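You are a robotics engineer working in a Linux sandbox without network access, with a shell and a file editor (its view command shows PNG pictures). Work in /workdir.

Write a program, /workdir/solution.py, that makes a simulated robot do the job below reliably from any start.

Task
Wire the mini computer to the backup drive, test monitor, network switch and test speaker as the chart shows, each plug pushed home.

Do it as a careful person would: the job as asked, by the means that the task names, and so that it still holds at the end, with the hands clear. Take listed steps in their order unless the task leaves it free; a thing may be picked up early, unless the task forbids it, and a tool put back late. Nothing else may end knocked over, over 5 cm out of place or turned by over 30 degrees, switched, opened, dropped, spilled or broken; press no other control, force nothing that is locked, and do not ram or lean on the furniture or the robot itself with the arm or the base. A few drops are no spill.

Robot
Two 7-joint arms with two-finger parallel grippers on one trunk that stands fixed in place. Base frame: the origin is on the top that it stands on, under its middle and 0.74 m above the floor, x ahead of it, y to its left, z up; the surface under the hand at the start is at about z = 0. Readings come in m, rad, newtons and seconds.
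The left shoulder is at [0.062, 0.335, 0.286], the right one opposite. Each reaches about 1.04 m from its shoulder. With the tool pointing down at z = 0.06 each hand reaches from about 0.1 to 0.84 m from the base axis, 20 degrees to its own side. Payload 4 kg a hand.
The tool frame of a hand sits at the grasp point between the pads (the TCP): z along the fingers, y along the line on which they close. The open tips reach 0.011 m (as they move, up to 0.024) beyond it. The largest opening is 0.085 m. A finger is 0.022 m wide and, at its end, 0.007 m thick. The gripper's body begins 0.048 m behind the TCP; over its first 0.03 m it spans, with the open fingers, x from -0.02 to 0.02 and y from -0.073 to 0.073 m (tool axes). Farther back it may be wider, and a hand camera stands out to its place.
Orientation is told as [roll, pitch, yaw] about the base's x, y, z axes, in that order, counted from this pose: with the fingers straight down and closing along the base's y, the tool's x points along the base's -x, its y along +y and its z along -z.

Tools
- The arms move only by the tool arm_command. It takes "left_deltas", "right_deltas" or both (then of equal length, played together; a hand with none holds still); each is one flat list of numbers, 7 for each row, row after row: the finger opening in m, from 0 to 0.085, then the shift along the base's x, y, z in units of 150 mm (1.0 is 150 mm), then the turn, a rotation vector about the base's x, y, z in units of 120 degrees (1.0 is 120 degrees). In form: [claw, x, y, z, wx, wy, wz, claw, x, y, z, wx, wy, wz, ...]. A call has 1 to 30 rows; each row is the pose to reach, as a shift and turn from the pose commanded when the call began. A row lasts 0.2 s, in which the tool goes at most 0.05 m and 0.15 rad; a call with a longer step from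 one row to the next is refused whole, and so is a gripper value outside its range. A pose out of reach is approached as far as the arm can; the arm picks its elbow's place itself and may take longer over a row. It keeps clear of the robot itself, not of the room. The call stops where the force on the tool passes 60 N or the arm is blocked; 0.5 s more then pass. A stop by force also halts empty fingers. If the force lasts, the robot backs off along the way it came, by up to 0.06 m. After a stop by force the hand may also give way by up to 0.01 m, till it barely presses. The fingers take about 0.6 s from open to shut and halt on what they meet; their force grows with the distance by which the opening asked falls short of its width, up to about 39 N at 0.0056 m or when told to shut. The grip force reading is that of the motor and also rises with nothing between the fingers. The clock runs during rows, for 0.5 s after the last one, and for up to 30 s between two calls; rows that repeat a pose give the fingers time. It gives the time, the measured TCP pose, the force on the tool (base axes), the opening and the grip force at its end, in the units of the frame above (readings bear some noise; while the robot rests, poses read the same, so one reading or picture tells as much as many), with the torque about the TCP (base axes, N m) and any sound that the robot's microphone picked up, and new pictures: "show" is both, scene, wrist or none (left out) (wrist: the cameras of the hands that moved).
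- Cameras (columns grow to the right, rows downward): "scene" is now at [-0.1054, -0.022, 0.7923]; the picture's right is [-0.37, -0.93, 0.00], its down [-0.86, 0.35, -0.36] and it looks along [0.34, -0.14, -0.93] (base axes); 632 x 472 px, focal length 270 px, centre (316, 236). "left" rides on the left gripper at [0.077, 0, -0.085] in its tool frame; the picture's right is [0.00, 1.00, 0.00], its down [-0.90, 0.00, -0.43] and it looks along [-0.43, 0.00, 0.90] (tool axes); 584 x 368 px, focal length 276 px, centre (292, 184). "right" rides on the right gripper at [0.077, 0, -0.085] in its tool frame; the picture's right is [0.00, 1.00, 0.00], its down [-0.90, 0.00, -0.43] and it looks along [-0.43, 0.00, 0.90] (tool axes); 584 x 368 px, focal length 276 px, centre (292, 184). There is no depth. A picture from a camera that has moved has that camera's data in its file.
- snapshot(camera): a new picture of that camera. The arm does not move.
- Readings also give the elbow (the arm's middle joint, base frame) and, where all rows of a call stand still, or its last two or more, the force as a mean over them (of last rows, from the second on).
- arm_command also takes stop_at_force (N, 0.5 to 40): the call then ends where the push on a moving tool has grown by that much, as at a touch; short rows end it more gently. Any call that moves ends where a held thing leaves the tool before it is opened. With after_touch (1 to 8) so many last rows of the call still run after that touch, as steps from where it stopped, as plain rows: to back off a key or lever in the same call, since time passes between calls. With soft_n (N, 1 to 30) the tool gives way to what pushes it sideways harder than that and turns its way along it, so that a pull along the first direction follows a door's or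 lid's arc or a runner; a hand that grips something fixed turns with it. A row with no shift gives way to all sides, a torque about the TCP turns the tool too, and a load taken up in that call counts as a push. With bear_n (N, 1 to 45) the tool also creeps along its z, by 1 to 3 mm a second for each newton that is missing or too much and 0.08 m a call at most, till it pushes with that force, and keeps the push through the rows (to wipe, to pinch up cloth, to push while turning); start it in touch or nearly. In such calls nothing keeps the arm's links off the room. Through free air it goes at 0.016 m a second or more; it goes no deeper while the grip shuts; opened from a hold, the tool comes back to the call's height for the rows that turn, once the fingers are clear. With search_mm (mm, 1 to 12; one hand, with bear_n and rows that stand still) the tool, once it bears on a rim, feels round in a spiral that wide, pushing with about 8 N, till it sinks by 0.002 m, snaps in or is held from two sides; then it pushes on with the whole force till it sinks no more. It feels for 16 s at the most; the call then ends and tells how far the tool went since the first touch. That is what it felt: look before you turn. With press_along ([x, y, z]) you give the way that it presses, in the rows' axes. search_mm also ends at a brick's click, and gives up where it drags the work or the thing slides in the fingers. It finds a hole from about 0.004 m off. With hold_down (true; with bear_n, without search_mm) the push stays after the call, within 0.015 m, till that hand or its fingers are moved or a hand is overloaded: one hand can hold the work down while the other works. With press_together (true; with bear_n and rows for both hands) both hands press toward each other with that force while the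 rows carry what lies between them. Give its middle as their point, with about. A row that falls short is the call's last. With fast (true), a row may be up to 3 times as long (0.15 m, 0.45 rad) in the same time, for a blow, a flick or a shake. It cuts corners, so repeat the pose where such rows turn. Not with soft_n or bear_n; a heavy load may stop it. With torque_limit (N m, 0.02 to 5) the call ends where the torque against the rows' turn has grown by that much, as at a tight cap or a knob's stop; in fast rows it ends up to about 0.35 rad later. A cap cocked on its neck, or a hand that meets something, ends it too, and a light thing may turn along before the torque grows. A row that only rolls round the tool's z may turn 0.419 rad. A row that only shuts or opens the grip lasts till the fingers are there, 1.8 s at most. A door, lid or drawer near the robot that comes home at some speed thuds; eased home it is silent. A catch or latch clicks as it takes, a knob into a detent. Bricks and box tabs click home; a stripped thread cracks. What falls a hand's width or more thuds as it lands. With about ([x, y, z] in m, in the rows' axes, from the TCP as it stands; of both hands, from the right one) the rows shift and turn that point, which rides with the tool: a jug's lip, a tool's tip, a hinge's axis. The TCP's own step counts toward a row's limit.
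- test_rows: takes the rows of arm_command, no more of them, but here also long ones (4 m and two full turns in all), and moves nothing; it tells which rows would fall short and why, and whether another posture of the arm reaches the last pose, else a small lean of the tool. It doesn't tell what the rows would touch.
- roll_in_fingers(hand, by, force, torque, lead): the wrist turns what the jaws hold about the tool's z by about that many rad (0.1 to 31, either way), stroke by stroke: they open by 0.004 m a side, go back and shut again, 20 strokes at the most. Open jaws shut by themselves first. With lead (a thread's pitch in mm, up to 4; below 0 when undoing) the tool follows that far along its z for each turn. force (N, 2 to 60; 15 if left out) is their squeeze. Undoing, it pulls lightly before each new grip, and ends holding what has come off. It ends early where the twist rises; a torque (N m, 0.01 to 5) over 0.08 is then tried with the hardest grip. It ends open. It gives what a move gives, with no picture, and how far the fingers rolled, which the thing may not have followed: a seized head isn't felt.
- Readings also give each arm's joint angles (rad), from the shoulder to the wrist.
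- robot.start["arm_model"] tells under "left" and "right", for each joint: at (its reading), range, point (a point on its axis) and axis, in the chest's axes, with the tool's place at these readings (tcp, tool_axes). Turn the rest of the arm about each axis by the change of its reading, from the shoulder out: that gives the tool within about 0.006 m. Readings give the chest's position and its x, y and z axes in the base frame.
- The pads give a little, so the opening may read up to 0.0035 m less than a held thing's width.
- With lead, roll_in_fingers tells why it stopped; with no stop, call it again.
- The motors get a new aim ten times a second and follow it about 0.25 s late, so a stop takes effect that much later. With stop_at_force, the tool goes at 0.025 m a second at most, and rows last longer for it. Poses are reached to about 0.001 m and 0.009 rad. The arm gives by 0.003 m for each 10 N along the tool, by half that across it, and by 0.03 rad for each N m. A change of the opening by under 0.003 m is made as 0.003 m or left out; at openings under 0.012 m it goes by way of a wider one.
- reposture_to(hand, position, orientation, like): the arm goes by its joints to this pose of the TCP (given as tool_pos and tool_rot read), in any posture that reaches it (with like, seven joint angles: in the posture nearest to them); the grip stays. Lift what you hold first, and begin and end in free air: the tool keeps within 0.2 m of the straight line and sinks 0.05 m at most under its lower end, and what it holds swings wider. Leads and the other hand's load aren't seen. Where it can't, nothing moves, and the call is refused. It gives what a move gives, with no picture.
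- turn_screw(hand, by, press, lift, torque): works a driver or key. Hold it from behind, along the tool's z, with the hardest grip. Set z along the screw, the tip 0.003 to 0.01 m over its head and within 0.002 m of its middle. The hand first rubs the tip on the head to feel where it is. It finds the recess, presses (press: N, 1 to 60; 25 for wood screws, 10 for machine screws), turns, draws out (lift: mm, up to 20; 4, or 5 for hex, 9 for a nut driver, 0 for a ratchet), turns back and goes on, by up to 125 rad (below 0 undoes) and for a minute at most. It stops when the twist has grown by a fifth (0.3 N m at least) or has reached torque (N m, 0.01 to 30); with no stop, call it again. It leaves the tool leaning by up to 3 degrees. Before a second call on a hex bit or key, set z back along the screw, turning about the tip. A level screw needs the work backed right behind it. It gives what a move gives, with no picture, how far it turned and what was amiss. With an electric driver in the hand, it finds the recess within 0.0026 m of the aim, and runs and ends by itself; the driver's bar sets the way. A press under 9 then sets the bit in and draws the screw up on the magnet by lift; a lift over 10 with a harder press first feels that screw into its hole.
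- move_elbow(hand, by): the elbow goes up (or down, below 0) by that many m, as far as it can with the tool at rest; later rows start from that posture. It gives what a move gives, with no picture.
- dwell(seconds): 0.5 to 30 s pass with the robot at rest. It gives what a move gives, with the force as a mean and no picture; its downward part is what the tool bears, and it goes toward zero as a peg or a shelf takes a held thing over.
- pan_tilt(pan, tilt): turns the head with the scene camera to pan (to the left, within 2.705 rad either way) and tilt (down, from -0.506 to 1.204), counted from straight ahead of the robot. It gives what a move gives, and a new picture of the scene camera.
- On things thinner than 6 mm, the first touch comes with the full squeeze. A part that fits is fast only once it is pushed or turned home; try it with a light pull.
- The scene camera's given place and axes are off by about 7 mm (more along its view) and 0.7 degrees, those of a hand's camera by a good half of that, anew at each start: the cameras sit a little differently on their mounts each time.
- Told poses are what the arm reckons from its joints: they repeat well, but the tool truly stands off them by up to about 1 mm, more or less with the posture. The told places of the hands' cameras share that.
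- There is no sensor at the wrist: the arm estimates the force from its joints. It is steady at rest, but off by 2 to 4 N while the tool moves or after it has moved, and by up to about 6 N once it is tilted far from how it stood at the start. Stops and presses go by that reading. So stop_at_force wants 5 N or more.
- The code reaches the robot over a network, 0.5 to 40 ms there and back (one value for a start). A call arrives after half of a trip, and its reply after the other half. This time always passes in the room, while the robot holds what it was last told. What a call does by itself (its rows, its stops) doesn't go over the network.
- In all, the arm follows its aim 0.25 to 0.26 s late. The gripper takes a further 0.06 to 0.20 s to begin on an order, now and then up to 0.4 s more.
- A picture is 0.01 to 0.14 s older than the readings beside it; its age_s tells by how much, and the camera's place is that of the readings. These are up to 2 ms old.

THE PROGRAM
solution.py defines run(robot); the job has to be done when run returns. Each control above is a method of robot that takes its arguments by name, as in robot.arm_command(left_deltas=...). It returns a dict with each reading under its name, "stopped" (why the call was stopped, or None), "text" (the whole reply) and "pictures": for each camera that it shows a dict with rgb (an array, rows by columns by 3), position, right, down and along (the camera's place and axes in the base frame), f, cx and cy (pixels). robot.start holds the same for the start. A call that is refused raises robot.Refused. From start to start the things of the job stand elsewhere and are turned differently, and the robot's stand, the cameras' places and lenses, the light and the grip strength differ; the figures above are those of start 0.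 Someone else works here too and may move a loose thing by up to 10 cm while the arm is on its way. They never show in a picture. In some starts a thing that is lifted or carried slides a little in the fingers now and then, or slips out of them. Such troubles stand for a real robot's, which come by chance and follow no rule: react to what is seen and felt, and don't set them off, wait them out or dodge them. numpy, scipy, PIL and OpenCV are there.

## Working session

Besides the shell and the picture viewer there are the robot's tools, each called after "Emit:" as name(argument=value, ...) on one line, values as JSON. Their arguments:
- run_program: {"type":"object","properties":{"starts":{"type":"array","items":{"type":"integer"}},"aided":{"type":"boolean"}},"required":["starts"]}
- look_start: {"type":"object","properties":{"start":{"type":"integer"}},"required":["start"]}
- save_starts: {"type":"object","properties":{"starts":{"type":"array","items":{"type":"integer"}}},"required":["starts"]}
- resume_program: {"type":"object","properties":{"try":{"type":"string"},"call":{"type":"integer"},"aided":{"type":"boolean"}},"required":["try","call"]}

Start 0 reads:
time_s: 0.0
left_tool_pos: [0.368, 0.0791, 0.3574]
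left_tool_rot: [-0.002, -0.001, 0.0]
left_ft_force: [0.0, 0.0, 0.0]
left_wrist_torque: [0.0, 0.0, 0.0]
left_opening: 0.0852
left_gripper_force: 0.0
left_joint angles: [0.471, 0.215, -0.269, 1.463, 0.056, 1.471, 2.403]
left_elbow: [0.1411, 0.295, 0.697]
right_tool_pos: [0.5057, -0.4044, 0.3372]
right_tool_rot: [0.0, -0.002, 0.002]
right_ft_force: [0.0, 0.0, 0.0]
right_wrist_torque: [0.0, 0.0, 0.0]
right_opening: 0.0852
right_gripper_force: 0.1
right_joint angles: [0.51, 0.475, 1.112, 1.375, -0.422, 1.543, -2.576]
right_elbow: [0.237, -0.241, 0.657]
chest position: [-0.0, 0.0, 0.2857]
chest axes: [[1.0, 0.0004, 0.0], [-0.0004, 1.0, 0.0], [0.0, 0.0, 1.0]]
head pan, tilt: [-0.382, 1.201]
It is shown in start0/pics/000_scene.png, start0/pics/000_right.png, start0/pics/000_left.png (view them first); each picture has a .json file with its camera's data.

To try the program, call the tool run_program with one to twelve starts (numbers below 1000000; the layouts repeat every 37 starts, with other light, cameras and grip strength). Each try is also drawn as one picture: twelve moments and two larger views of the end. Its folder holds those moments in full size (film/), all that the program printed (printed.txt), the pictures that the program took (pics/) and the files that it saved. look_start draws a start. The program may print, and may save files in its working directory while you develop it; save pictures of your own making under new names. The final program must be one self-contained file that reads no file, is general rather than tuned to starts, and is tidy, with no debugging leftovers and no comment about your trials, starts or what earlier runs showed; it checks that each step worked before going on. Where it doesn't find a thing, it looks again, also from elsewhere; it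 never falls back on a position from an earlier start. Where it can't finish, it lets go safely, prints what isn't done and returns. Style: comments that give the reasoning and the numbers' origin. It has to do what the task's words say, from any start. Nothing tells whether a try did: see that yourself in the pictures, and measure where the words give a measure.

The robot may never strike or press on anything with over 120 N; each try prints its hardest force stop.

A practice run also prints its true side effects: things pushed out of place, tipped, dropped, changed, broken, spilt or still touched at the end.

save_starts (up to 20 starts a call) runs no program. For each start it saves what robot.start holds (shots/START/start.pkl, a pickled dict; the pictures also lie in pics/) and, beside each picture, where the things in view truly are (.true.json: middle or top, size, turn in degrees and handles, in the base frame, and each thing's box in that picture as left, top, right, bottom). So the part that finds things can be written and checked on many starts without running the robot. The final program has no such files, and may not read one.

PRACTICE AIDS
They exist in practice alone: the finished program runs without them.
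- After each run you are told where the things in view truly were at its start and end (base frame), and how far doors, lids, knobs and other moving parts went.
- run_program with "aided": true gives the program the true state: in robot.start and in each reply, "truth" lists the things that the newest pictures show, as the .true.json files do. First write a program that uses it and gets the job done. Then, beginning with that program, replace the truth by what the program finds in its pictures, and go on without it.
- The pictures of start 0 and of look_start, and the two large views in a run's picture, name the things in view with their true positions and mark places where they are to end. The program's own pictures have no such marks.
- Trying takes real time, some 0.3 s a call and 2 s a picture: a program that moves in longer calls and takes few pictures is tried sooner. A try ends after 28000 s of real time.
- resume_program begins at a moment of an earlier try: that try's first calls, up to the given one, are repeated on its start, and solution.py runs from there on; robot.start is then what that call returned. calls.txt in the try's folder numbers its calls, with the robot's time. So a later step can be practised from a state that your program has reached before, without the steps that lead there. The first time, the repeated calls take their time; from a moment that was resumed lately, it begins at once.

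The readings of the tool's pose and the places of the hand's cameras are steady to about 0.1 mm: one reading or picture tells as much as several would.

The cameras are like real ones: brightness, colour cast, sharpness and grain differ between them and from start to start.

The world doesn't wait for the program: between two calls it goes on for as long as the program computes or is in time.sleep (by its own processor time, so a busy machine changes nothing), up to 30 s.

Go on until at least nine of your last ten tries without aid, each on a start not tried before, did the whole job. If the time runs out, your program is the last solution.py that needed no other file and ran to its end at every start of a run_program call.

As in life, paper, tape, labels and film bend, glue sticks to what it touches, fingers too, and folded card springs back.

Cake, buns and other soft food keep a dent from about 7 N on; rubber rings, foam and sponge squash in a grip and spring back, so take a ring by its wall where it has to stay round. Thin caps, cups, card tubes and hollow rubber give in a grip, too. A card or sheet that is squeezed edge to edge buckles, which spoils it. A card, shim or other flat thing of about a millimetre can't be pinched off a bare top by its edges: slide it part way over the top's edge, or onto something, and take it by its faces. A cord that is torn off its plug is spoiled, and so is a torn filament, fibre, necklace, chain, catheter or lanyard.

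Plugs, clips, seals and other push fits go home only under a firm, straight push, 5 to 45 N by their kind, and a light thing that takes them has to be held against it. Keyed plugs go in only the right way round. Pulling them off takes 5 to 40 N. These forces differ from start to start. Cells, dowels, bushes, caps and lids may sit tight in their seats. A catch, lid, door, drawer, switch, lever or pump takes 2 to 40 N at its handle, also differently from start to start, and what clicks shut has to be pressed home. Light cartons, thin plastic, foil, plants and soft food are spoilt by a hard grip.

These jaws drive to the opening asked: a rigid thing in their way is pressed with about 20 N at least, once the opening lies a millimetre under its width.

```bash
cd /workdir; ls -laR . | head -50; cat start0/pics/*.json; nproc; free -g; python3 -V
```

```text
.:
total 16
drwxr-xr-x  4 agent agent 4096 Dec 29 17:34 .
drwxr-xr-x 22 root  root  4096 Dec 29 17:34 ..
drwxr-xr-x  2 agent agent 4096 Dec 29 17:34 pics
drwxr-xr-x  3 agent agent 4096 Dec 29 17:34 start0

./pics:
total 8
drwxr-xr-x 2 agent agent 4096 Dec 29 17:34 .
drwxr-xr-x 4 agent agent 4096 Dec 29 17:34 ..

./start0:
total 12
drwxr-xr-x 3 agent agent 4096 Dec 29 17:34 .
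drwxr-xr-x 4 agent agent 4096 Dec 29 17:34 ..
drwxr-xr-x 2 agent agent 4096 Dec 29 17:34 pics

./start0/pics:
total 1104
drwxr-xr-x 2 agent agent   4096 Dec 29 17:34 .
drwxr-xr-x 3 agent agent   4096 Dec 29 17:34 ..
-rw-r--r-- 1 agent agent    190 Jan  1  1970 000_left.json
-rw-r--r-- 1 agent agent 332822 Jan  1  1970 000_left.png
-rw-r--r-- 1 agent agent    196 Jan  1  1970 000_right.json
-rw-r--r-- 1 agent agent 251983 Jan  1  1970 000_right.png
-rw-r--r-- 1 agent agent    198 Jan  1  1970 000_scene.json
-rw-r--r-- 1 agent agent 519559 Jan  1  1970 000_scene.png
{"position": [0.2917, 0.0799, 0.442], "right": [-0.001, 1.0, 0.0003], "down": [0.903, 0.0007, 0.4297], "along": [0.4298, 0.0008, -0.903], "f": 275.7, "cx": 292.0, "cy": 184.0, "age_s": 0.02}{"position": [0.4291, -0.4048, 0.4217], "right": [-0.0013, 1.0, 0.0015], "down": [0.9029, 0.0005, 0.4299], "along": [0.4299, 0.0019, -0.9029], "f": 275.7, "cx": 292.0, "cy": 184.0, "age_s": 0.039}{"position": [-0.1054, -0.022, 0.7923], "right": [-0.373, -0.9278, 0.0], "down": [-0.8648, 0.3476, -0.3624], "along": [0.3362, -0.1352, -0.932], "f": 269.6, "cx": 316.0, "cy": 236.0, "age_s": 0.041}2
               total        used        free      shared  buff/cache   available
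Mem:               3           0           3           0           0           3
Swap:              0           0           0
Python 3.13.15
```

View /workdir/start0/pics/000_scene.png

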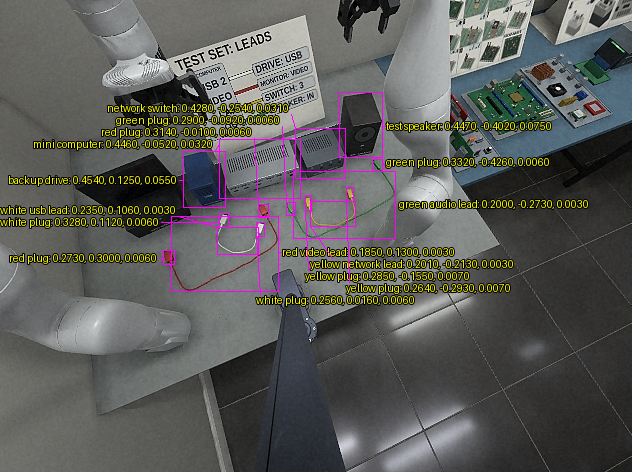

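View /workdir/start0/pics/000_right.png

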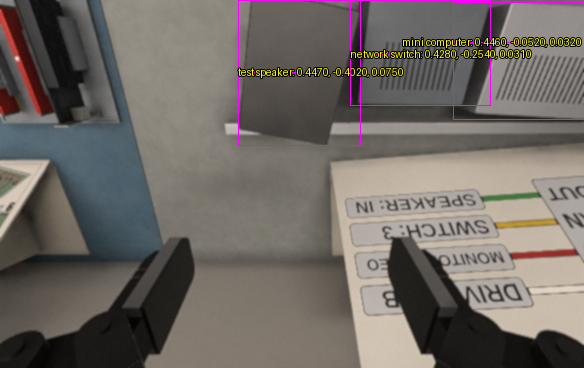

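View /workdir/start0/pics/000_left.png

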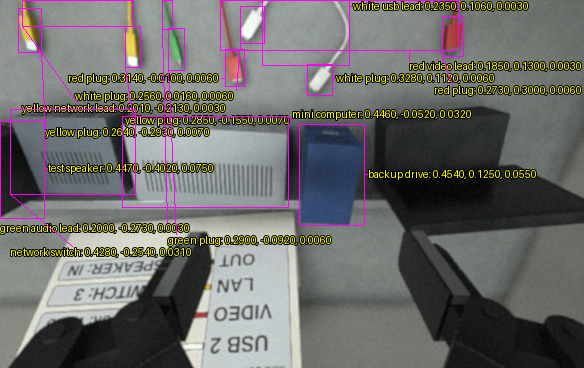

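Emit:
save_starts(starts=[0,1,2,3,4,5,6,7,8,9,10,11,12,13,14,15,16,17,18,19])

```text
shots/0: start.pkl, pics/000_scene.true.json, pics/000_right.true.json, pics/000_left.true.json
shots/1: start.pkl, pics/000_scene.true.json, pics/000_right.true.json, pics/000_left.true.json
shots/2: start.pkl, pics/000_scene.true.json, pics/000_right.true.json, pics/000_left.true.json
shots/3: start.pkl, pics/000_scene.true.json, pics/000_right.true.json, pics/000_left.true.json
shots/4: start.pkl, pics/000_scene.true.json, pics/000_right.true.json, pics/000_left.true.json
shots/5: start.pkl, pics/000_scene.true.json, pics/000_right.true.json, pics/000_left.true.json
shots/6: start.pkl, pics/000_scene.true.json, pics/000_right.true.json, pics/000_left.true.json
shots/7: start.pkl, pics/000_scene.true.json, pics/000_right.true.json, pics/000_left.true.json
shots/8: start.pkl, pics/000_scene.true.json, pics/000_right.true.json, pics/000_left.true.json
shots/9: start.pkl, pics/000_scene.true.json, pics/000_right.true.json, pics/000_left.true.json
shots/10: start.pkl, pics/000_scene.true.json, pics/000_right.true.json, pics/000_left.true.json
shots/11: start.pkl, pics/000_scene.true.json, pics/000_right.true.json, pics/000_left.true.json
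shots/12: start.pkl, pics/000_scene.true.json, pics/000_right.true.json, pics/000_left.true.json
shots/13: start.pkl, pics/000_scene.true.json, pics/000_right.true.json, pics/000_left.true.json
shots/14: start.pkl, pics/000_scene.true.json, pics/000_right.true.json, pics/000_left.true.json
shots/15: start.pkl, pics/000_scene.true.json, pics/000_right.true.json, pics/000_left.true.json
shots/16: start.pkl, pics/000_scene.true.json, pics/000_right.true.json, pics/000_left.true.json
shots/17: start.pkl, pics/000_scene.true.json, pics/000_right.true.json, pics/000_left.true.json
shots/18: start.pkl, pics/000_scene.true.json, pics/000_right.true.json, pics/000_left.true.json
shots/19: start.pkl, pics/000_scene.true.json, pics/000_right.true.json, pics/000_left.true.json
```

```bash
cd /workdir; ls -la shots/0 shots/0/pics; cat shots/0/pics/000_scene.true.json; python3 -c "
import pickle,numpy as np
d=pickle.load(open('shots/0/start.pkl','rb'))
for k,v in d.items():
    if k=='pictures':
        for c,p in v.items(): print(c,{a:(b.shape if hasattr(b,'shape') and b.ndim>1 else b) for a,b in p.items()})
    else: print(k,v)
"; pip list 2>/dev/null; fc-list | head -20; which gcc g++ cc
```

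```text
shots/0:
total 2152
drwxr-xr-x  3 agent agent    4096 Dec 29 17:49 .
drwxr-xr-x 22 agent agent    4096 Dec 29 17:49 ..
drwxr-xr-x  2 agent agent    4096 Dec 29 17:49 pics
-rw-r--r--  1 agent agent 2189119 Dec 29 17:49 start.pkl

shots/0/pics:
total 1096
drwxr-xr-x 2 agent agent   4096 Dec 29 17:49 .
drwxr-xr-x 3 agent agent   4096 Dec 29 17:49 ..
-rw-r--r-- 1 agent agent    190 Jan  1  1970 000_left.json
-rw-r--r-- 1 agent agent 319008 Jan  1  1970 000_left.png
-rw-r--r-- 1 agent agent   2872 Jan  1  1970 000_left.true.json
-rw-r--r-- 1 agent agent    196 Jan  1  1970 000_right.json
-rw-r--r-- 1 agent agent 253203 Jan  1  1970 000_right.png
-rw-r--r-- 1 agent agent   2553 Jan  1  1970 000_right.true.json
-rw-r--r-- 1 agent agent    198 Jan  1  1970 000_scene.json
-rw-r--r-- 1 agent agent 513035 Jan  1  1970 000_scene.png
-rw-r--r-- 1 agent agent   2935 Jan  1  1970 000_scene.true.json
{"time_s": 0.0, "things": [{"name": "white usb lead", "centre": [0.235, 0.106, 0.003], "corners": [[0.2, 0.069, 0.002], [0.234, 0.032, 0.006], [0.306, 0.128, 0.006], [0.26, 0.152, 0.002]], "top_z": 0.006, "box": [217, 227, 258, 254]}, {"name": "white plug", "centre": [0.256, 0.016, 0.006], "size": [0.017, 0.011, 0.039], "yaw": -127.0, "tilt": 90, "foot_top_z": [0.0, 0.011], "box": [256, 222, 264, 236]}, {"name": "white plug", "centre": [0.328, 0.112, 0.006], "size": [0.017, 0.011, 0.039], "yaw": -127.0, "tilt": 90, "foot_top_z": [0.0, 0.011], "box": [219, 213, 228, 227]}, {"name": "red video lead", "centre": [0.185, 0.13, 0.003], "corners": [[0.154, 0.274, 0.002], [0.193, -0.014, 0.002], [0.286, -0.014, 0.006], [0.246, 0.296, 0.006]], "top_z": 0.006, "box": [171, 216, 278, 291]}, {"name": "red plug", "centre": [0.314, -0.01, 0.006], "size": [0.021, 0.012, 0.039], "yaw": -83.0, "tilt":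 90, "foot_top_z": [0.0, 0.012], "box": [258, 204, 268, 217]}, {"name": "red plug", "centre": [0.273, 0.3, 0.006], "size": [0.021, 0.012, 0.039], "yaw": -83.0, "tilt": 90, "foot_top_z": [0.0, 0.012], "box": [163, 250, 174, 264]}, {"name": "yellow network lead", "centre": [0.201, -0.213, 0.003], "corners": [[0.187, -0.273, 0.002], [0.235, -0.289, 0.007], [0.256, -0.15, 0.007], [0.205, -0.151, 0.002]], "top_z": 0.007, "box": [310, 201, 355, 226]}, {"name": "yellow plug", "centre": [0.285, -0.155, 0.007], "size": [0.014, 0.013, 0.043], "yaw": -99.0, "tilt": 90, "foot_top_z": [0.0, 0.013], "box": [305, 195, 311, 210]}, {"name": "yellow plug", "centre": [0.264, -0.293, 0.007], "size": [0.014, 0.013, 0.043], "yaw": -99.0, "tilt": 90, "foot_top_z": [0.0, 0.013], "box": [346, 187, 353, 201]}, {"name": "green audio lead", "centre": [0.2, -0.273, 0.003], "corners": [[0.17, -0.12, 0.002], [0.208, -0.431, 0.002], [0.302, -0.429, 0.006], [0.26, -0.096, 0.006]], "top_z": 0.006, "box": [293, 171, 395, 238]}, {"name": "green plug", "centre": [0.29, -0.092, 0.006], "size": [0.011, 0.011, 0.044], "yaw": -83.0, "tilt": 90, "foot_top_z": [0.0, 0.011], "box": [286, 202, 295, 215]}, {"name": "green plug", "centre": [0.332, -0.426, 0.006], "size": [0.011, 0.011, 0.044], "yaw": -83.0, "tilt": 90, "foot_top_z": [0.0, 0.011], "box": [372, 159, 382, 171]}, {"name": "test speaker", "centre": [0.447, -0.402, 0.075], "size": [0.092, 0.12, 0.15], "yaw": -101.0, "tilt": 0, "foot_top_z": [0.0, 0.15], "box": [339, 92, 382, 157]}, {"name": "backup drive", "centre": [0.454, 0.125, 0.055], "size": [0.072, 0.12, 0.11], "yaw": -94.0, "tilt": 0, "foot_top_z": [0.0, 0.11], "box": [183, 151, 225, 207]}, {"name": "network switch", "centre": [0.428, -0.254, 0.031], "size": [0.132, 0.12, 0.062], "yaw": -91.0, "tilt":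 0, "foot_top_z": [0.0, 0.062], "box": [295, 128, 345, 178]}, {"name": "mini computer", "centre": [0.446, -0.052, 0.032], "size": [0.232, 0.12, 0.064], "yaw": -93.0, "tilt": 0, "foot_top_z": [0.0, 0.064], "box": [219, 139, 300, 198]}]}stopped None
text time_s: 0.0
left_tool_pos: [0.368, 0.0791, 0.3574]
left_tool_rot: [-0.002, -0.001, 0.0]
left_ft_force: [0.0, 0.0, 0.0]
left_wrist_torque: [0.0, 0.0, 0.0]
left_opening: 0.0852
left_gripper_force: 0.0
left_joint angles: [0.471, 0.215, -0.269, 1.463, 0.056, 1.471, 2.403]
left_elbow: [0.1411, 0.295, 0.697]
right_tool_pos: [0.5057, -0.4044, 0.3372]
right_tool_rot: [0.0, -0.002, 0.002]
right_ft_force: [0.0, 0.0, 0.0]
right_wrist_torque: [0.0, 0.0, 0.0]
right_opening: 0.0852
right_gripper_force: 0.1
right_joint angles: [0.51, 0.475, 1.112, 1.375, -0.422, 1.543, -2.576]
right_elbow: [0.237, -0.241, 0.657]
chest position: [-0.0, 0.0, 0.2857]
chest axes: [[1.0, 0.0004, 0.0], [-0.0004, 1.0, 0.0], [0.0, 0.0, 1.0]]
head pan, tilt: [-0.382, 1.201]
time_s 0.0
left_tool_pos [0.368, 0.0791, 0.3574]
left_tool_rot [-0.002, -0.001, 0.0]
left_ft_force [0.0, 0.0, 0.0]
left_wrist_torque [0.0, 0.0, 0.0]
left_opening 0.0852
left_gripper_force 0.0
left_joint angles [0.471, 0.215, -0.269, 1.463, 0.056, 1.471, 2.403]
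left_elbow [0.1411, 0.295, 0.697]
right_tool_pos [0.5057, -0.4044, 0.3372]
right_tool_rot [0.0, -0.002, 0.002]
right_ft_force [0.0, 0.0, 0.0]
right_wrist_torque [0.0, 0.0, 0.0]
right_opening 0.0852
right_gripper_force 0.1
right_joint angles [0.51, 0.475, 1.112, 1.375, -0.422, 1.543, -2.576]
right_elbow [0.237, -0.241, 0.657]
chest position [-0.0, 0.0, 0.2857]
chest axes [[1.0, 0.0004, 0.0], [-0.0004, 1.0, 0.0], [0.0, 0.0, 1.0]]
head pan, tilt [-0.382, 1.201]
scene {'position': array([-0.1054, -0.022 ,  0.7923]), 'right': array([-0.373 , -0.9278,  0.    ]), 'down': array([-0.8648,  0.3476, -0.3624]), 'along': array([ 0.3362, -0.1352, -0.932 ]), 'f': 269.6, 'cx': 316.0, 'cy': 236.0, 'age_s': 0.041, 'rgb': (472, 632, 3)}
right {'position': array([ 0.4291, -0.4048,  0.4217]), 'right': array([-0.0013,  1.    ,  0.0015]), 'down': array([9.029e-01, 5.000e-04, 4.299e-01]), 'along': array([ 0.4299,  0.0019, -0.9029]), 'f': 275.7, 'cx': 292.0, 'cy': 184.0, 'age_s': 0.039, 'rgb': (368, 584, 3)}
left {'position': array([0.2917, 0.0799, 0.442 ]), 'right': array([-1.e-03,  1.e+00,  3.e-04]), 'down': array([9.030e-01, 7.000e-04, 4.297e-01]), 'along': array([ 4.298e-01,  8.000e-04, -9.030e-01]), 'f': 275.7, 'cx': 292.0, 'cy': 184.0, 'age_s': 0.02, 'rgb': (368, 584, 3)}
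arm_model {'left': {'at': [0.47072, 0.2145, -0.26808, 1.46171, 0.05637, 1.47096, 2.40314], 'range': [[-3.05433, 3.05433], [-2.19911, 2.19911], [-3.05433, 3.05433], [0.03491, 2.53073], [-3.05433, 3.05433], [-2.04204, 2.04204], [-3.05433, 3.05433]], 'point': [[0.06, 0.33, -0.1283], [0.0624, 0.3348, 0.0], [0.1052, 0.3202, 0.2056], [0.1409, 0.2951, 0.4115], [0.29, 0.1508, 0.3915], [0.3679, 0.0797, 0.3812], [0.3679, 0.0793, 0.2137]], 'axis': [[0.0, 0.0, -1.0], [0.4536, 0.8912, 0.0], [0.1897, -0.0965, 0.9771], [0.668, 0.742, -0.0564], [0.7359, -0.67, -0.0977], [0.6731, 0.7395, -0.0004], [0.0012, -0.0016, -1.0]], 'slides': [False, False, False, False, False, False, False], 'tcp': [0.3681, 0.079, 0.0717], 'tool_axes': [[-1.0, 0.0, -0.0012], [0.0, 1.0, -0.0016], [0.0012, -0.0016, -1.0]]}, 'right': {'at': [0.50999, 0.47473, 1.11143, 1.37549, -0.42254, 1.54339, -2.57593], 'range': [[-3.05433, 3.05433], [-2.19911, 2.19911], [-3.05433, 3.05433], [0.03491, 2.53073], [-3.05433, 3.05433], [-2.04204, 2.04204], [-3.05433, 3.05433]], 'point': [[0.06, -0.33, -0.1283], [0.0626, -0.3347, 0.0], [0.1497, -0.2933, 0.1872], [0.2366, -0.2414, 0.3717], [0.4157, -0.348, 0.3636], [0.5052, -0.4046, 0.3608], [0.5055, -0.4045, 0.1934]], 'axis': [[0.0, 0.0, 1.0], [-0.4882, 0.8727, 0.0], [-0.3989, -0.2231, -0.8894], [0.4793, 0.7761, -0.4097], [-0.8443, 0.5353, 0.0262], [0.5354, 0.8446, 0.0002], [-0.0011, 0.0004, 1.0]], 'slides': [False, False, False, False, False, False, False], 'tcp': [0.5056, -0.4046, 0.0513], 'tool_axes': [[-1.0, -0.0006, -0.0011], [-0.0006, 1.0, -0.0004], [0.0011, -0.0004, -1.0]]}}bash: fc-list: command not found
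which: no gcc in (/usr/local/sbin:/usr/local/bin:/usr/sbin:/usr/bin:/sbin:/bin)
which: no g++ in (/usr/local/sbin:/usr/local/bin:/usr/sbin:/usr/bin:/sbin:/bin)
which: no cc in (/usr/local/sbin:/usr/local/bin:/usr/sbin:/usr/bin:/sbin:/bin)
```

View /workdir/shots/0/pics/000_scene.png

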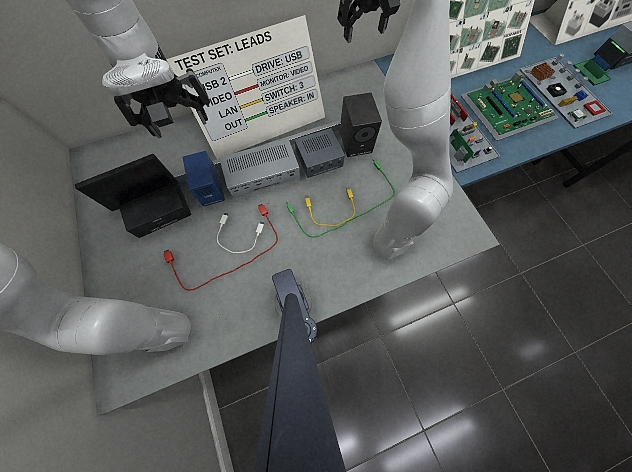

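```bash
cd /workdir; mkdir -p v; python3 -c "
import cv2,numpy as np,scipy,PIL
print(cv2.__version__,np.__version__,scipy.__version__,PIL.__version__)
for g in range(5):
    ims=[cv2.imread(f'shots/{i}/pics/000_scene.png') for i in range(g*4,g*4+4)]
    print([i.shape for i in ims])
    ims=[cv2.resize(i,(948,708),interpolation=cv2.INTER_CUBIC) for i in ims]
    cv2.imwrite(f'v/m{g}.png',np.vstack([np.hstack(ims[:2]),np.hstack(ims[2:])]))
"; python3 -m pip list 2>/dev/null; ls $(python3 -c "import numpy,os;print(os.path.dirname(os.path.dirname(numpy.__file__)))")
```

```text
4.12.0 2.3.5 1.16.1 12.3.0
[(472, 632, 3), (472, 632, 3), (472, 632, 3), (472, 632, 3)]
[(472, 632, 3), (472, 632, 3), (472, 632, 3), (472, 632, 3)]
[(472, 632, 3), (472, 632, 3), (472, 632, 3), (472, 632, 3)]
[(472, 632, 3), (472, 632, 3), (472, 632, 3), (472, 632, 3)]
[(472, 632, 3), (472, 632, 3), (472, 632, 3), (472, 632, 3)]
OpenGL
PIL
__pycache__
absl
absl_py-2.2.2.dist-info
etils
etils-1.12.0.dist-info
fsspec
fsspec-2024.12.0.dist-info
glfw
glfw-2.10.0.dist-info
importlib_resources
importlib_resources-6.4.4.dist-info
mujoco
mujoco-3.10.0.dist-info
mujoco.libs
numpy
numpy-2.3.5.dist-info
numpy.libs
pillow-12.3.0.dist-info
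pillow.libs
pyopengl-3.1.10.dist-info
scipy
scipy-1.16.1.dist-info
scipy.libs
typing_extensions-4.15.0.dist-info
typing_extensions.py
zipp
zipp-3.21.0.dist-info
```

View /workdir/v/m0.png

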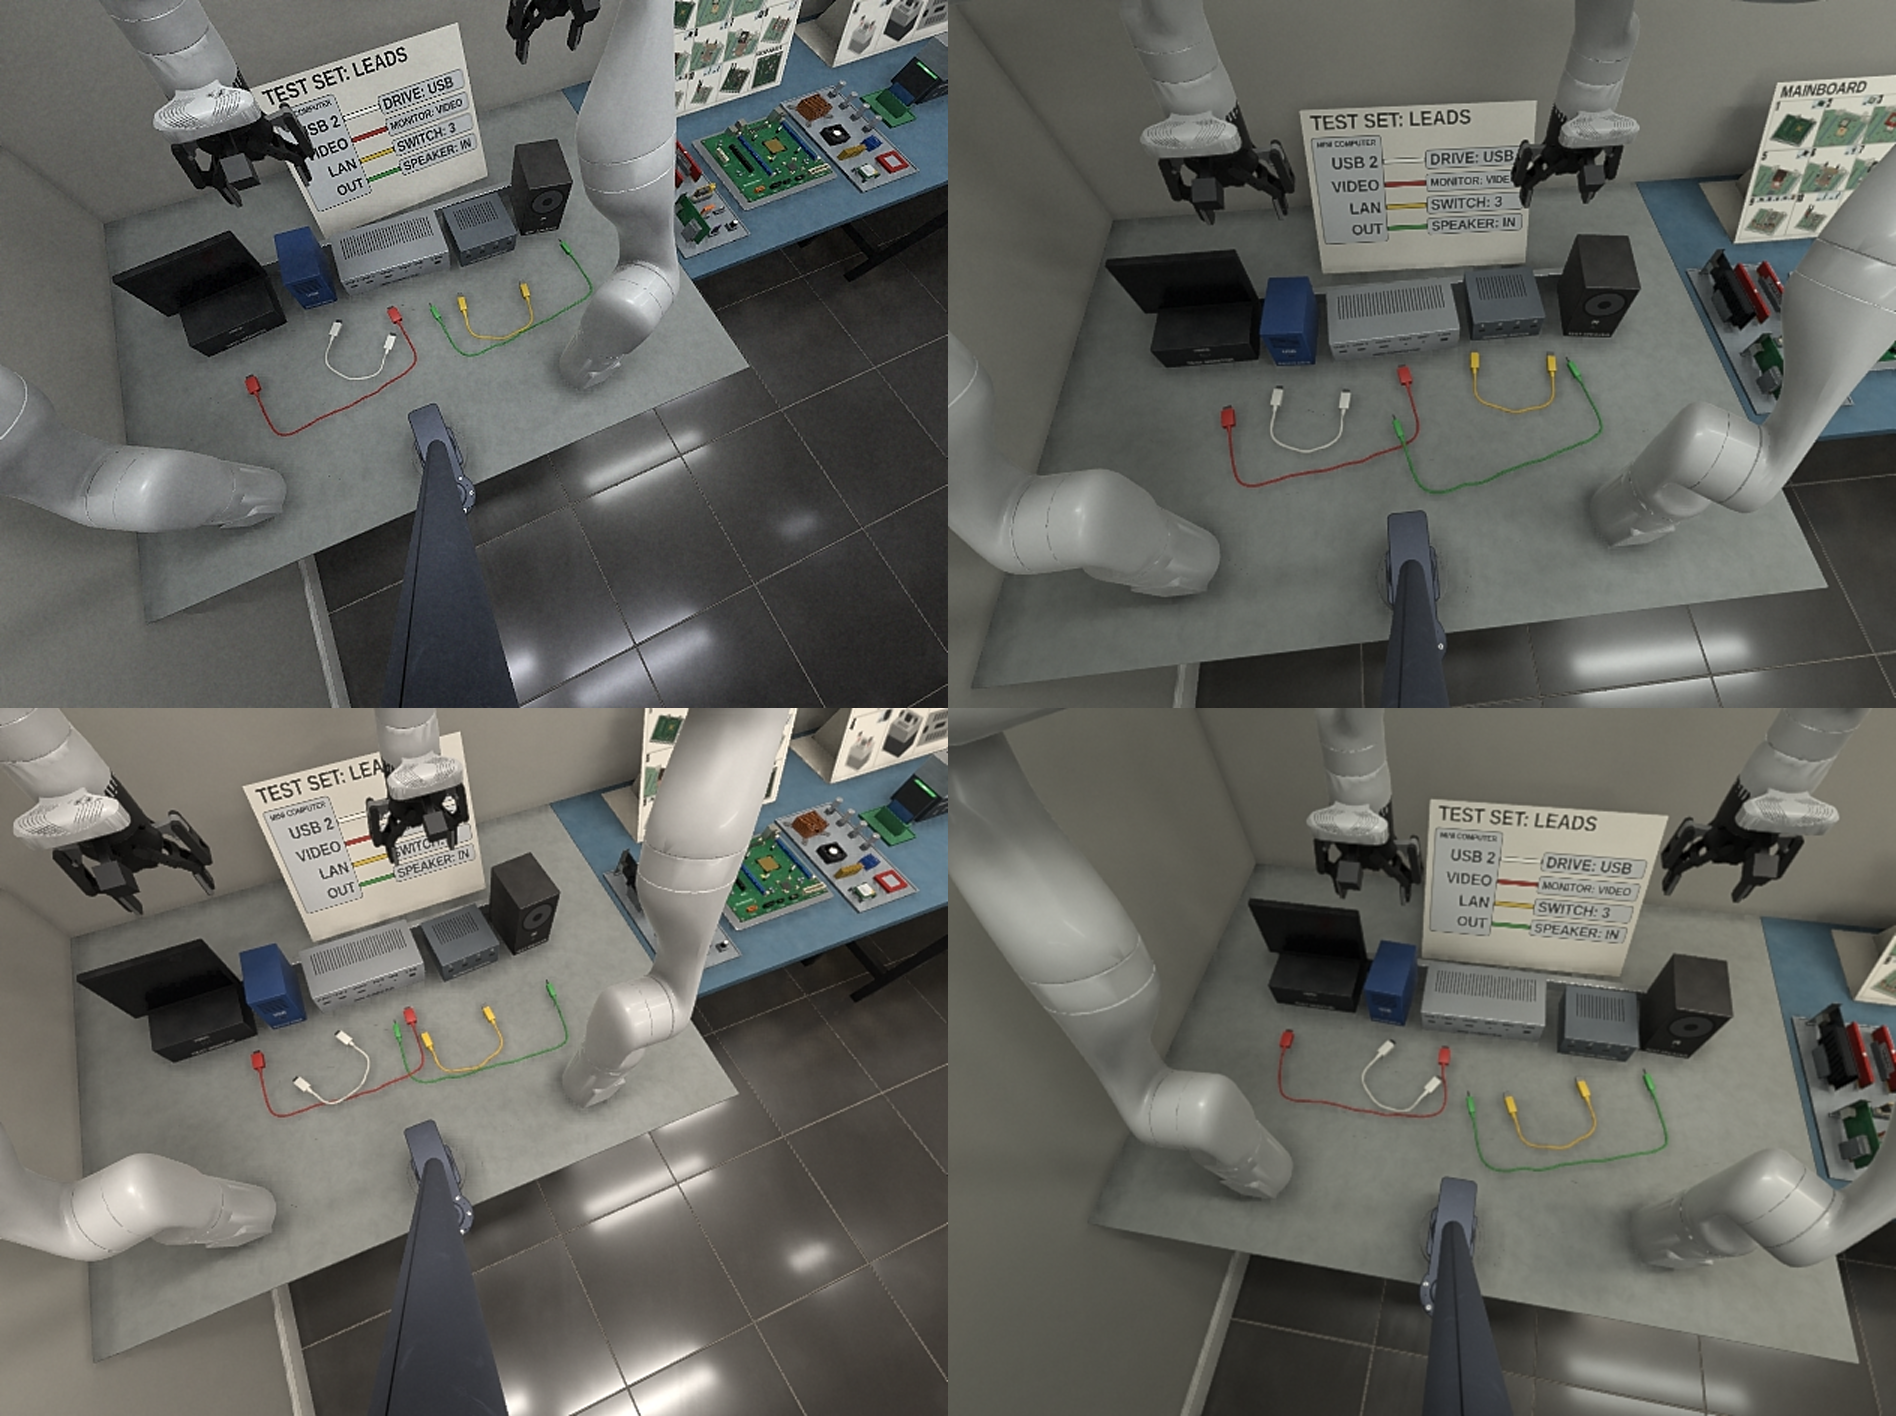

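View /workdir/v/m1.png

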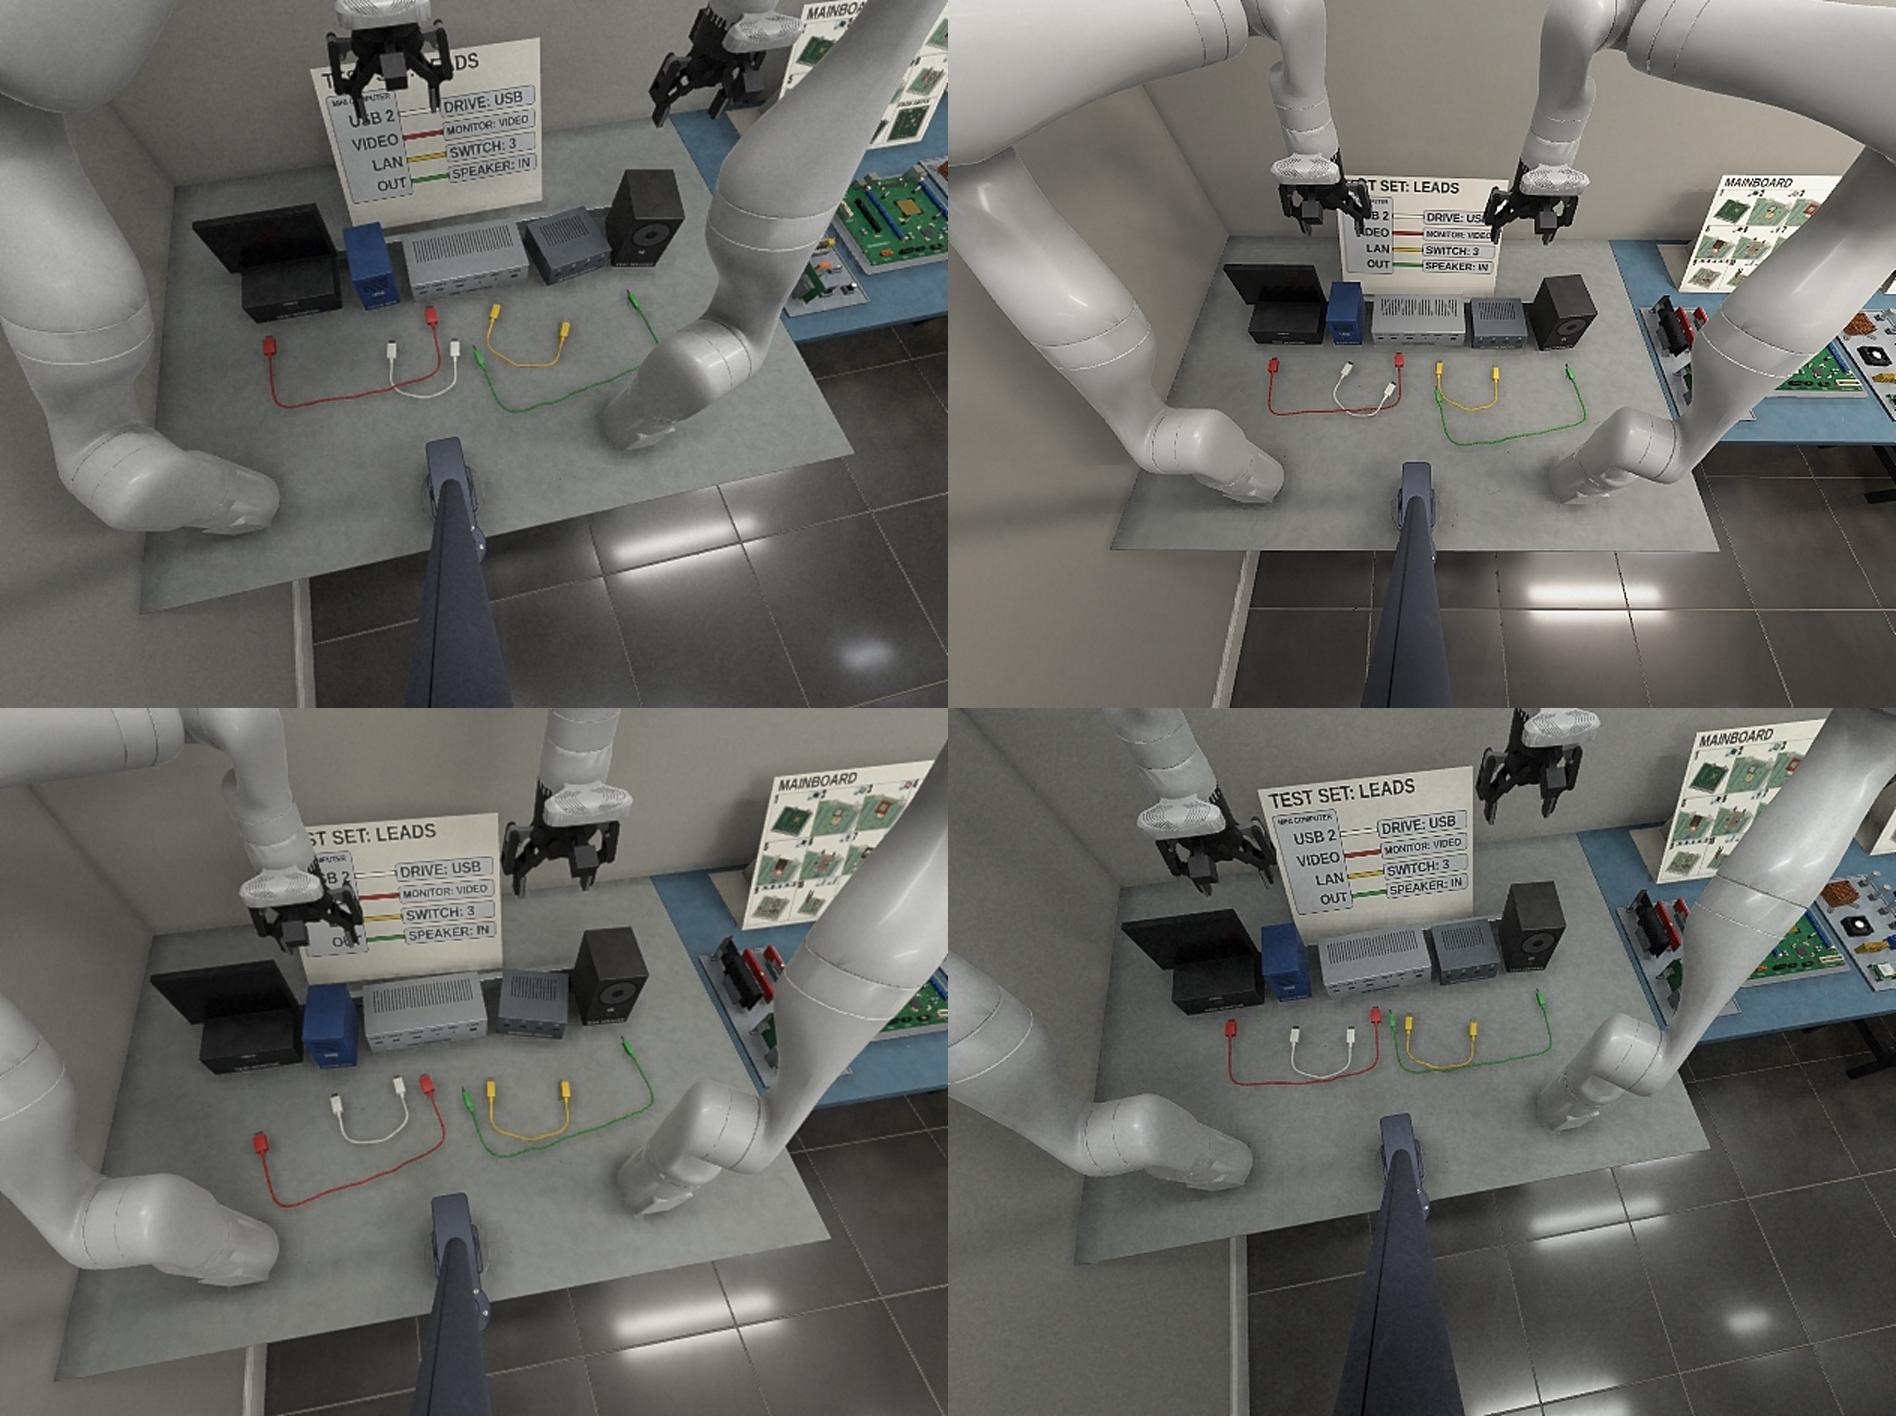

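```bash
cd /workdir; cat > util.py <<'E'
import cv2,numpy as np,pickle,json
def proj(p,P):
    P=np.asarray(P,float)-np.asarray(p['position'])
    z=P@np.asarray(p['along'])
    return np.stack([p['cx']+p['f']*(P@np.asarray(p['right']))/z,p['cy']+p['f']*(P@np.asarray(p['down']))/z],-1)
def ortho(p,o,u,v,w,h,res,img=None):
    a,b=np.meshgrid(np.arange(int(w/res))*res,np.arange(int(h/res))*res)
    P=np.asarray(o)+a[...,None]*np.asarray(u)+b[...,None]*np.asarray(v)
    q=proj(p,P).astype(np.float32)-0.5
    return cv2.remap(p['rgb'] if img is None else img,q[...,0],q[...,1],cv2.INTER_CUBIC)
def loadpic(fn):
    p=json.load(open(fn.replace('.png','.json')))
    p={k:(np.array(v) if isinstance(v,list) else v) for k,v in p.items()}
    p['rgb']=cv2.imread(fn)[...,::-1].copy()
    return p
E
python3 -c "
from util import *
ims=[]
for i in range(8,20):
    d=pickle.load(open(f'shots/{i}/start.pkl','rb'))
    ims.append(ortho(d['pictures']['scene'],[1.0,.55,0],[0,-1,0],[-1,0,0],1.1,.92,.0022)[...,::-1])
cv2.imwrite('v/a.png',np.vstack([np.hstack(ims[i:i+4]) for i in (0,4,8)]))
import collections
for i in range(20):
    t=json.load(open(f'shots/{i}/pics/000_scene.true.json'))['things']
    d=pickle.load(open(f'shots/{i}/start.pkl','rb'))
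    print(i,' '.join('%s(%d,%d,%d|%d)'%(x['name'][:1]+x['name'].split()[-1][:2],*(np.array(x['centre'])*1000),x['yaw']+90) for x in t if 'yaw' in x))
    if i<3: print([ (x['name'],x['size']) for x in t if 'size' in x])
"
```

```text
0 wpl(256,16,6|-37) wpl(328,112,6|-37) rpl(314,-10,6|7) rpl(273,300,6|7) ypl(285,-155,7|-9) ypl(264,-293,7|-9) gpl(290,-92,6|7) gpl(332,-426,6|7) tsp(447,-402,75|-11) bdr(454,125,55|-4) nsw(428,-254,31|-1) mco(446,-52,32|-3)
[('white plug', [0.017, 0.011, 0.039]), ('white plug', [0.017, 0.011, 0.039]), ('red plug', [0.021, 0.012, 0.039]), ('red plug', [0.021, 0.012, 0.039]), ('yellow plug', [0.014, 0.013, 0.043]), ('yellow plug', [0.014, 0.013, 0.043]), ('green plug', [0.011, 0.011, 0.044]), ('green plug', [0.011, 0.011, 0.044]), ('test speaker', [0.092, 0.12, 0.15]), ('backup drive', [0.072, 0.12, 0.11]), ('network switch', [0.132, 0.12, 0.062]), ('mini computer', [0.232, 0.12, 0.064])]
1 wpl(299,92,6|-9) wpl(318,210,6|-9) rpl(338,-16,6|9) rpl(287,293,6|9) ypl(357,-147,7|-9) ypl(336,-285,7|-9) gpl(241,5,6|14) gpl(322,-321,6|14) tsp(444,-377,75|-8) nsw(458,-213,31|0) bdr(439,177,55|-4) tmo(458,334,101|0)
[('white plug', [0.017, 0.011, 0.039]), ('white plug', [0.017, 0.011, 0.039]), ('red plug', [0.021, 0.012, 0.039]), ('red plug', [0.021, 0.012, 0.039]), ('yellow plug', [0.014, 0.013, 0.043]), ('yellow plug', [0.014, 0.013, 0.043]), ('green plug', [0.011, 0.011, 0.044]), ('green plug', [0.011, 0.011, 0.044]), ('test speaker', [0.092, 0.12, 0.15]), ('network switch', [0.132, 0.12, 0.062]), ('backup drive', [0.072, 0.12, 0.11]), ('test monitor', [0.2, 0.12, 0.202])]
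2 wpl(327,88,6|31) wpl(260,190,6|32) rpl(327,-55,6|-2) rpl(342,258,6|-2) ypl(264,-69,7|4) ypl(272,-209,7|4) gpl(307,-20,6|-5) gpl(278,-356,6|-5) nsw(441,-211,31|4) tsp(449,-356,75|6) bdr(457,180,55|-3) mco(458,-1,32|0)
[('white plug', [0.017, 0.011, 0.039]), ('white plug', [0.017, 0.011, 0.039]), ('red plug', [0.021, 0.012, 0.039]), ('red plug', [0.021, 0.012, 0.039]), ('yellow plug', [0.014, 0.013, 0.043]), ('yellow plug', [0.014, 0.013, 0.043]), ('green plug', [0.011, 0.011, 0.044]), ('green plug', [0.011, 0.011, 0.044]), ('network switch', [0.132, 0.12, 0.062]), ('test speaker', [0.092, 0.12, 0.15]), ('backup drive', [0.072, 0.12, 0.11]), ('mini computer', [0.232, 0.12, 0.064])]
3 wpl(265,67,6|-32) wpl(329,169,6|-32) rpl(329,57,6|2) rpl(318,369,6|2) ypl(250,-75,7|22) ypl(302,-204,7|22) gpl(240,-4,6|17) gpl(337,-325,6|17) bdr(444,177,55|-3) tsp(457,-364,75|-2) tmo(458,334,101|0) nsw(429,-223,31|0)
4 wpl(267,-53,6|-10) wpl(288,65,6|-10) rpl(347,-21,6|0) rpl(344,292,6|0) ypl(332,-149,7|-28) ypl(265,-272,7|-28) gpl(244,-93,6|10) gpl(302,-424,6|10) tsp(435,-466,75|-11) nsw(436,-319,31|10) bdr(446,74,55|4) mco(443,-108,32|1)
5 wpl(272,66,6|-26) wpl(327,175,6|-24) rpl(354,48,6|3) rpl(336,360,6|4) ypl(331,-54,7|-5) ypl(319,-193,7|-5) gpl(260,-48,6|11) gpl(324,-378,6|11) bdr(458,181,55|0) nsw(449,-204,31|1) tsp(448,-354,75|7) tmo(458,334,101|0)
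6 wpl(318,68,6|9) wpl(298,186,6|9) rpl(312,16,6|12) rpl(244,322,6|12) ypl(282,-104,7|-10) ypl(259,-242,7|-10) gpl(271,-55,6|10) gpl(330,-386,6|10) bdr(435,177,55|-4) mco(458,-1,32|0) tmo(458,334,101|0) wch(672,24,133|-3)
7 wpl(289,68,6|-9) wpl(310,187,6|-11) rpl(330,10,6|-5) rpl(350,322,6|-4) ypl(299,-60,7|-13) ypl(263,-195,7|-14) gpl(315,-24,6|1) gpl(314,-360,6|0) bdr(458,181,55|0) tsp(445,-352,75|-4) tmo(458,334,101|0) nsw(440,-209,31|1)
8 wpl(310,74,6|-13) wpl(337,191,6|-13) rpl(327,28,6|0) rpl(327,341,6|0) ypl(304,-104,7|8) ypl(322,-243,7|8) gpl(304,-18,6|-2) gpl(293,-354,6|-2) tsp(458,-343,75|-2) nsw(458,-213,31|0) bdr(448,176,55|1) mco(436,-4,32|-6)
9 wpl(325,-67,6|26) wpl(273,41,6|26) rpl(270,-118,6|-2) rpl(282,195,6|-2) ypl(300,-285,7|6) ypl(316,-424,7|8) gpl(341,-161,6|0) gpl(343,-497,6|0) tsp(448,-504,75|-3) bdr(425,21,55|4) mco(453,-158,32|-2) wch(661,-182,133|4)
10 wpl(308,77,6|7) wpl(293,192,6|6) rpl(326,22,6|1) rpl(347,334,6|-2) ypl(302,-89,7|-3) ypl(295,-229,7|-3) gpl(302,-43,6|-2) gpl(288,-379,6|-2) bdr(430,172,55|3) tsp(450,-356,75|-1) mco(458,-1,32|0) tmo(446,339,101|1)
11 wpl(241,-76,6|18) wpl(203,38,6|18) rpl(234,-140,6|11) rpl(175,167,6|11) ypl(264,-257,7|-22) ypl(213,-387,7|-21) gpl(259,-181,6|2) gpl(270,-517,6|2) tsp(390,-512,75|-5) bdr(408,31,55|0) wch(615,-179,133|0) mco(384,-156,32|-4)
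12 wpl(292,-23,6|-10) wpl(313,95,6|-10) rpl(321,-89,6|12) rpl(254,216,6|12) ypl(284,-188,7|7) ypl(301,-328,7|7) gpl(247,-115,6|10) gpl(307,-446,6|10) tsp(448,-448,75|-7) nsw(458,-313,31|0) bdr(436,72,55|-6) mco(450,-111,32|-2)
13 wpl(292,78,6|-10) wpl(312,196,6|-10) rpl(325,17,6|8) rpl(281,327,6|8) ypl(273,-95,7|-7) ypl(255,-234,7|-7) gpl(227,-19,6|14) gpl(307,-345,6|14) bdr(431,175,55|-5) tsp(440,-365,75|-9) mco(436,-2,32|5) nsw(449,-217,31|4)
14 wpl(347,-30,6|31) wpl(284,73,6|32) rpl(314,30,6|1) rpl(321,342,6|0) ypl(295,-79,7|-13) ypl(262,-215,7|-13) gpl(267,-7,6|8) gpl(308,-340,6|8) bdr(458,181,55|0) tmo(458,334,101|0) nsw(436,-222,31|-2) tsp(456,-356,75|1)
15 wpl(222,-16,6|-10) wpl(244,102,6|-10) rpl(294,-42,6|24) rpl(167,245,6|24) ypl(296,-204,7|-2) ypl(292,-344,7|-2) gpl(296,-142,6|-9) gpl(244,-474,6|-9) wch(608,-115,133|1) tsp(400,-458,75|3) mco(408,-101,32|0) bdr(394,79,55|0)
16 wpl(293,81,6|8) wpl(276,200,6|8) rpl(278,33,6|-1) rpl(283,346,6|-1) ypl(298,-105,7|-6) ypl(283,-244,7|-6) gpl(288,-43,6|0) gpl(289,-379,6|0) bdr(458,181,55|0) tmo(438,342,101|-9) nsw(453,-207,31|-6) mco(444,12,32|3)
17 wpl(267,-31,6|-11) wpl(289,86,6|-11) rpl(236,-158,6|-2) rpl(249,155,6|-2) ypl(338,-206,7|-6) ypl(324,-345,7|-6) gpl(326,-159,6|2) gpl(340,-494,6|2) bdr(441,74,55|-3) tsp(447,-457,75|-6) nsw(447,-308,31|8) mco(458,-101,32|0)
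18 wpl(311,73,6|9) wpl(291,191,6|9) rpl(297,11,6|3) rpl(279,324,6|3) ypl(345,-96,7|-6) ypl(331,-236,7|-6) gpl(270,-26,6|3) gpl(290,-362,6|3) tsp(451,-364,75|-5) nsw(451,-203,31|1) bdr(458,180,55|-1) tmo(458,334,101|0)
19 wpl(298,-36,6|2) wpl(293,84,6|1) rpl(290,13,6|3) rpl(276,326,6|2) ypl(202,-7,7|16) ypl(256,-118,7|27) gpl(251,49,6|6) gpl(292,-286,6|5) bdr(457,176,55|0) mco(458,-1,32|0) nsw(450,-215,31|2) tmo(458,334,101|0)
```

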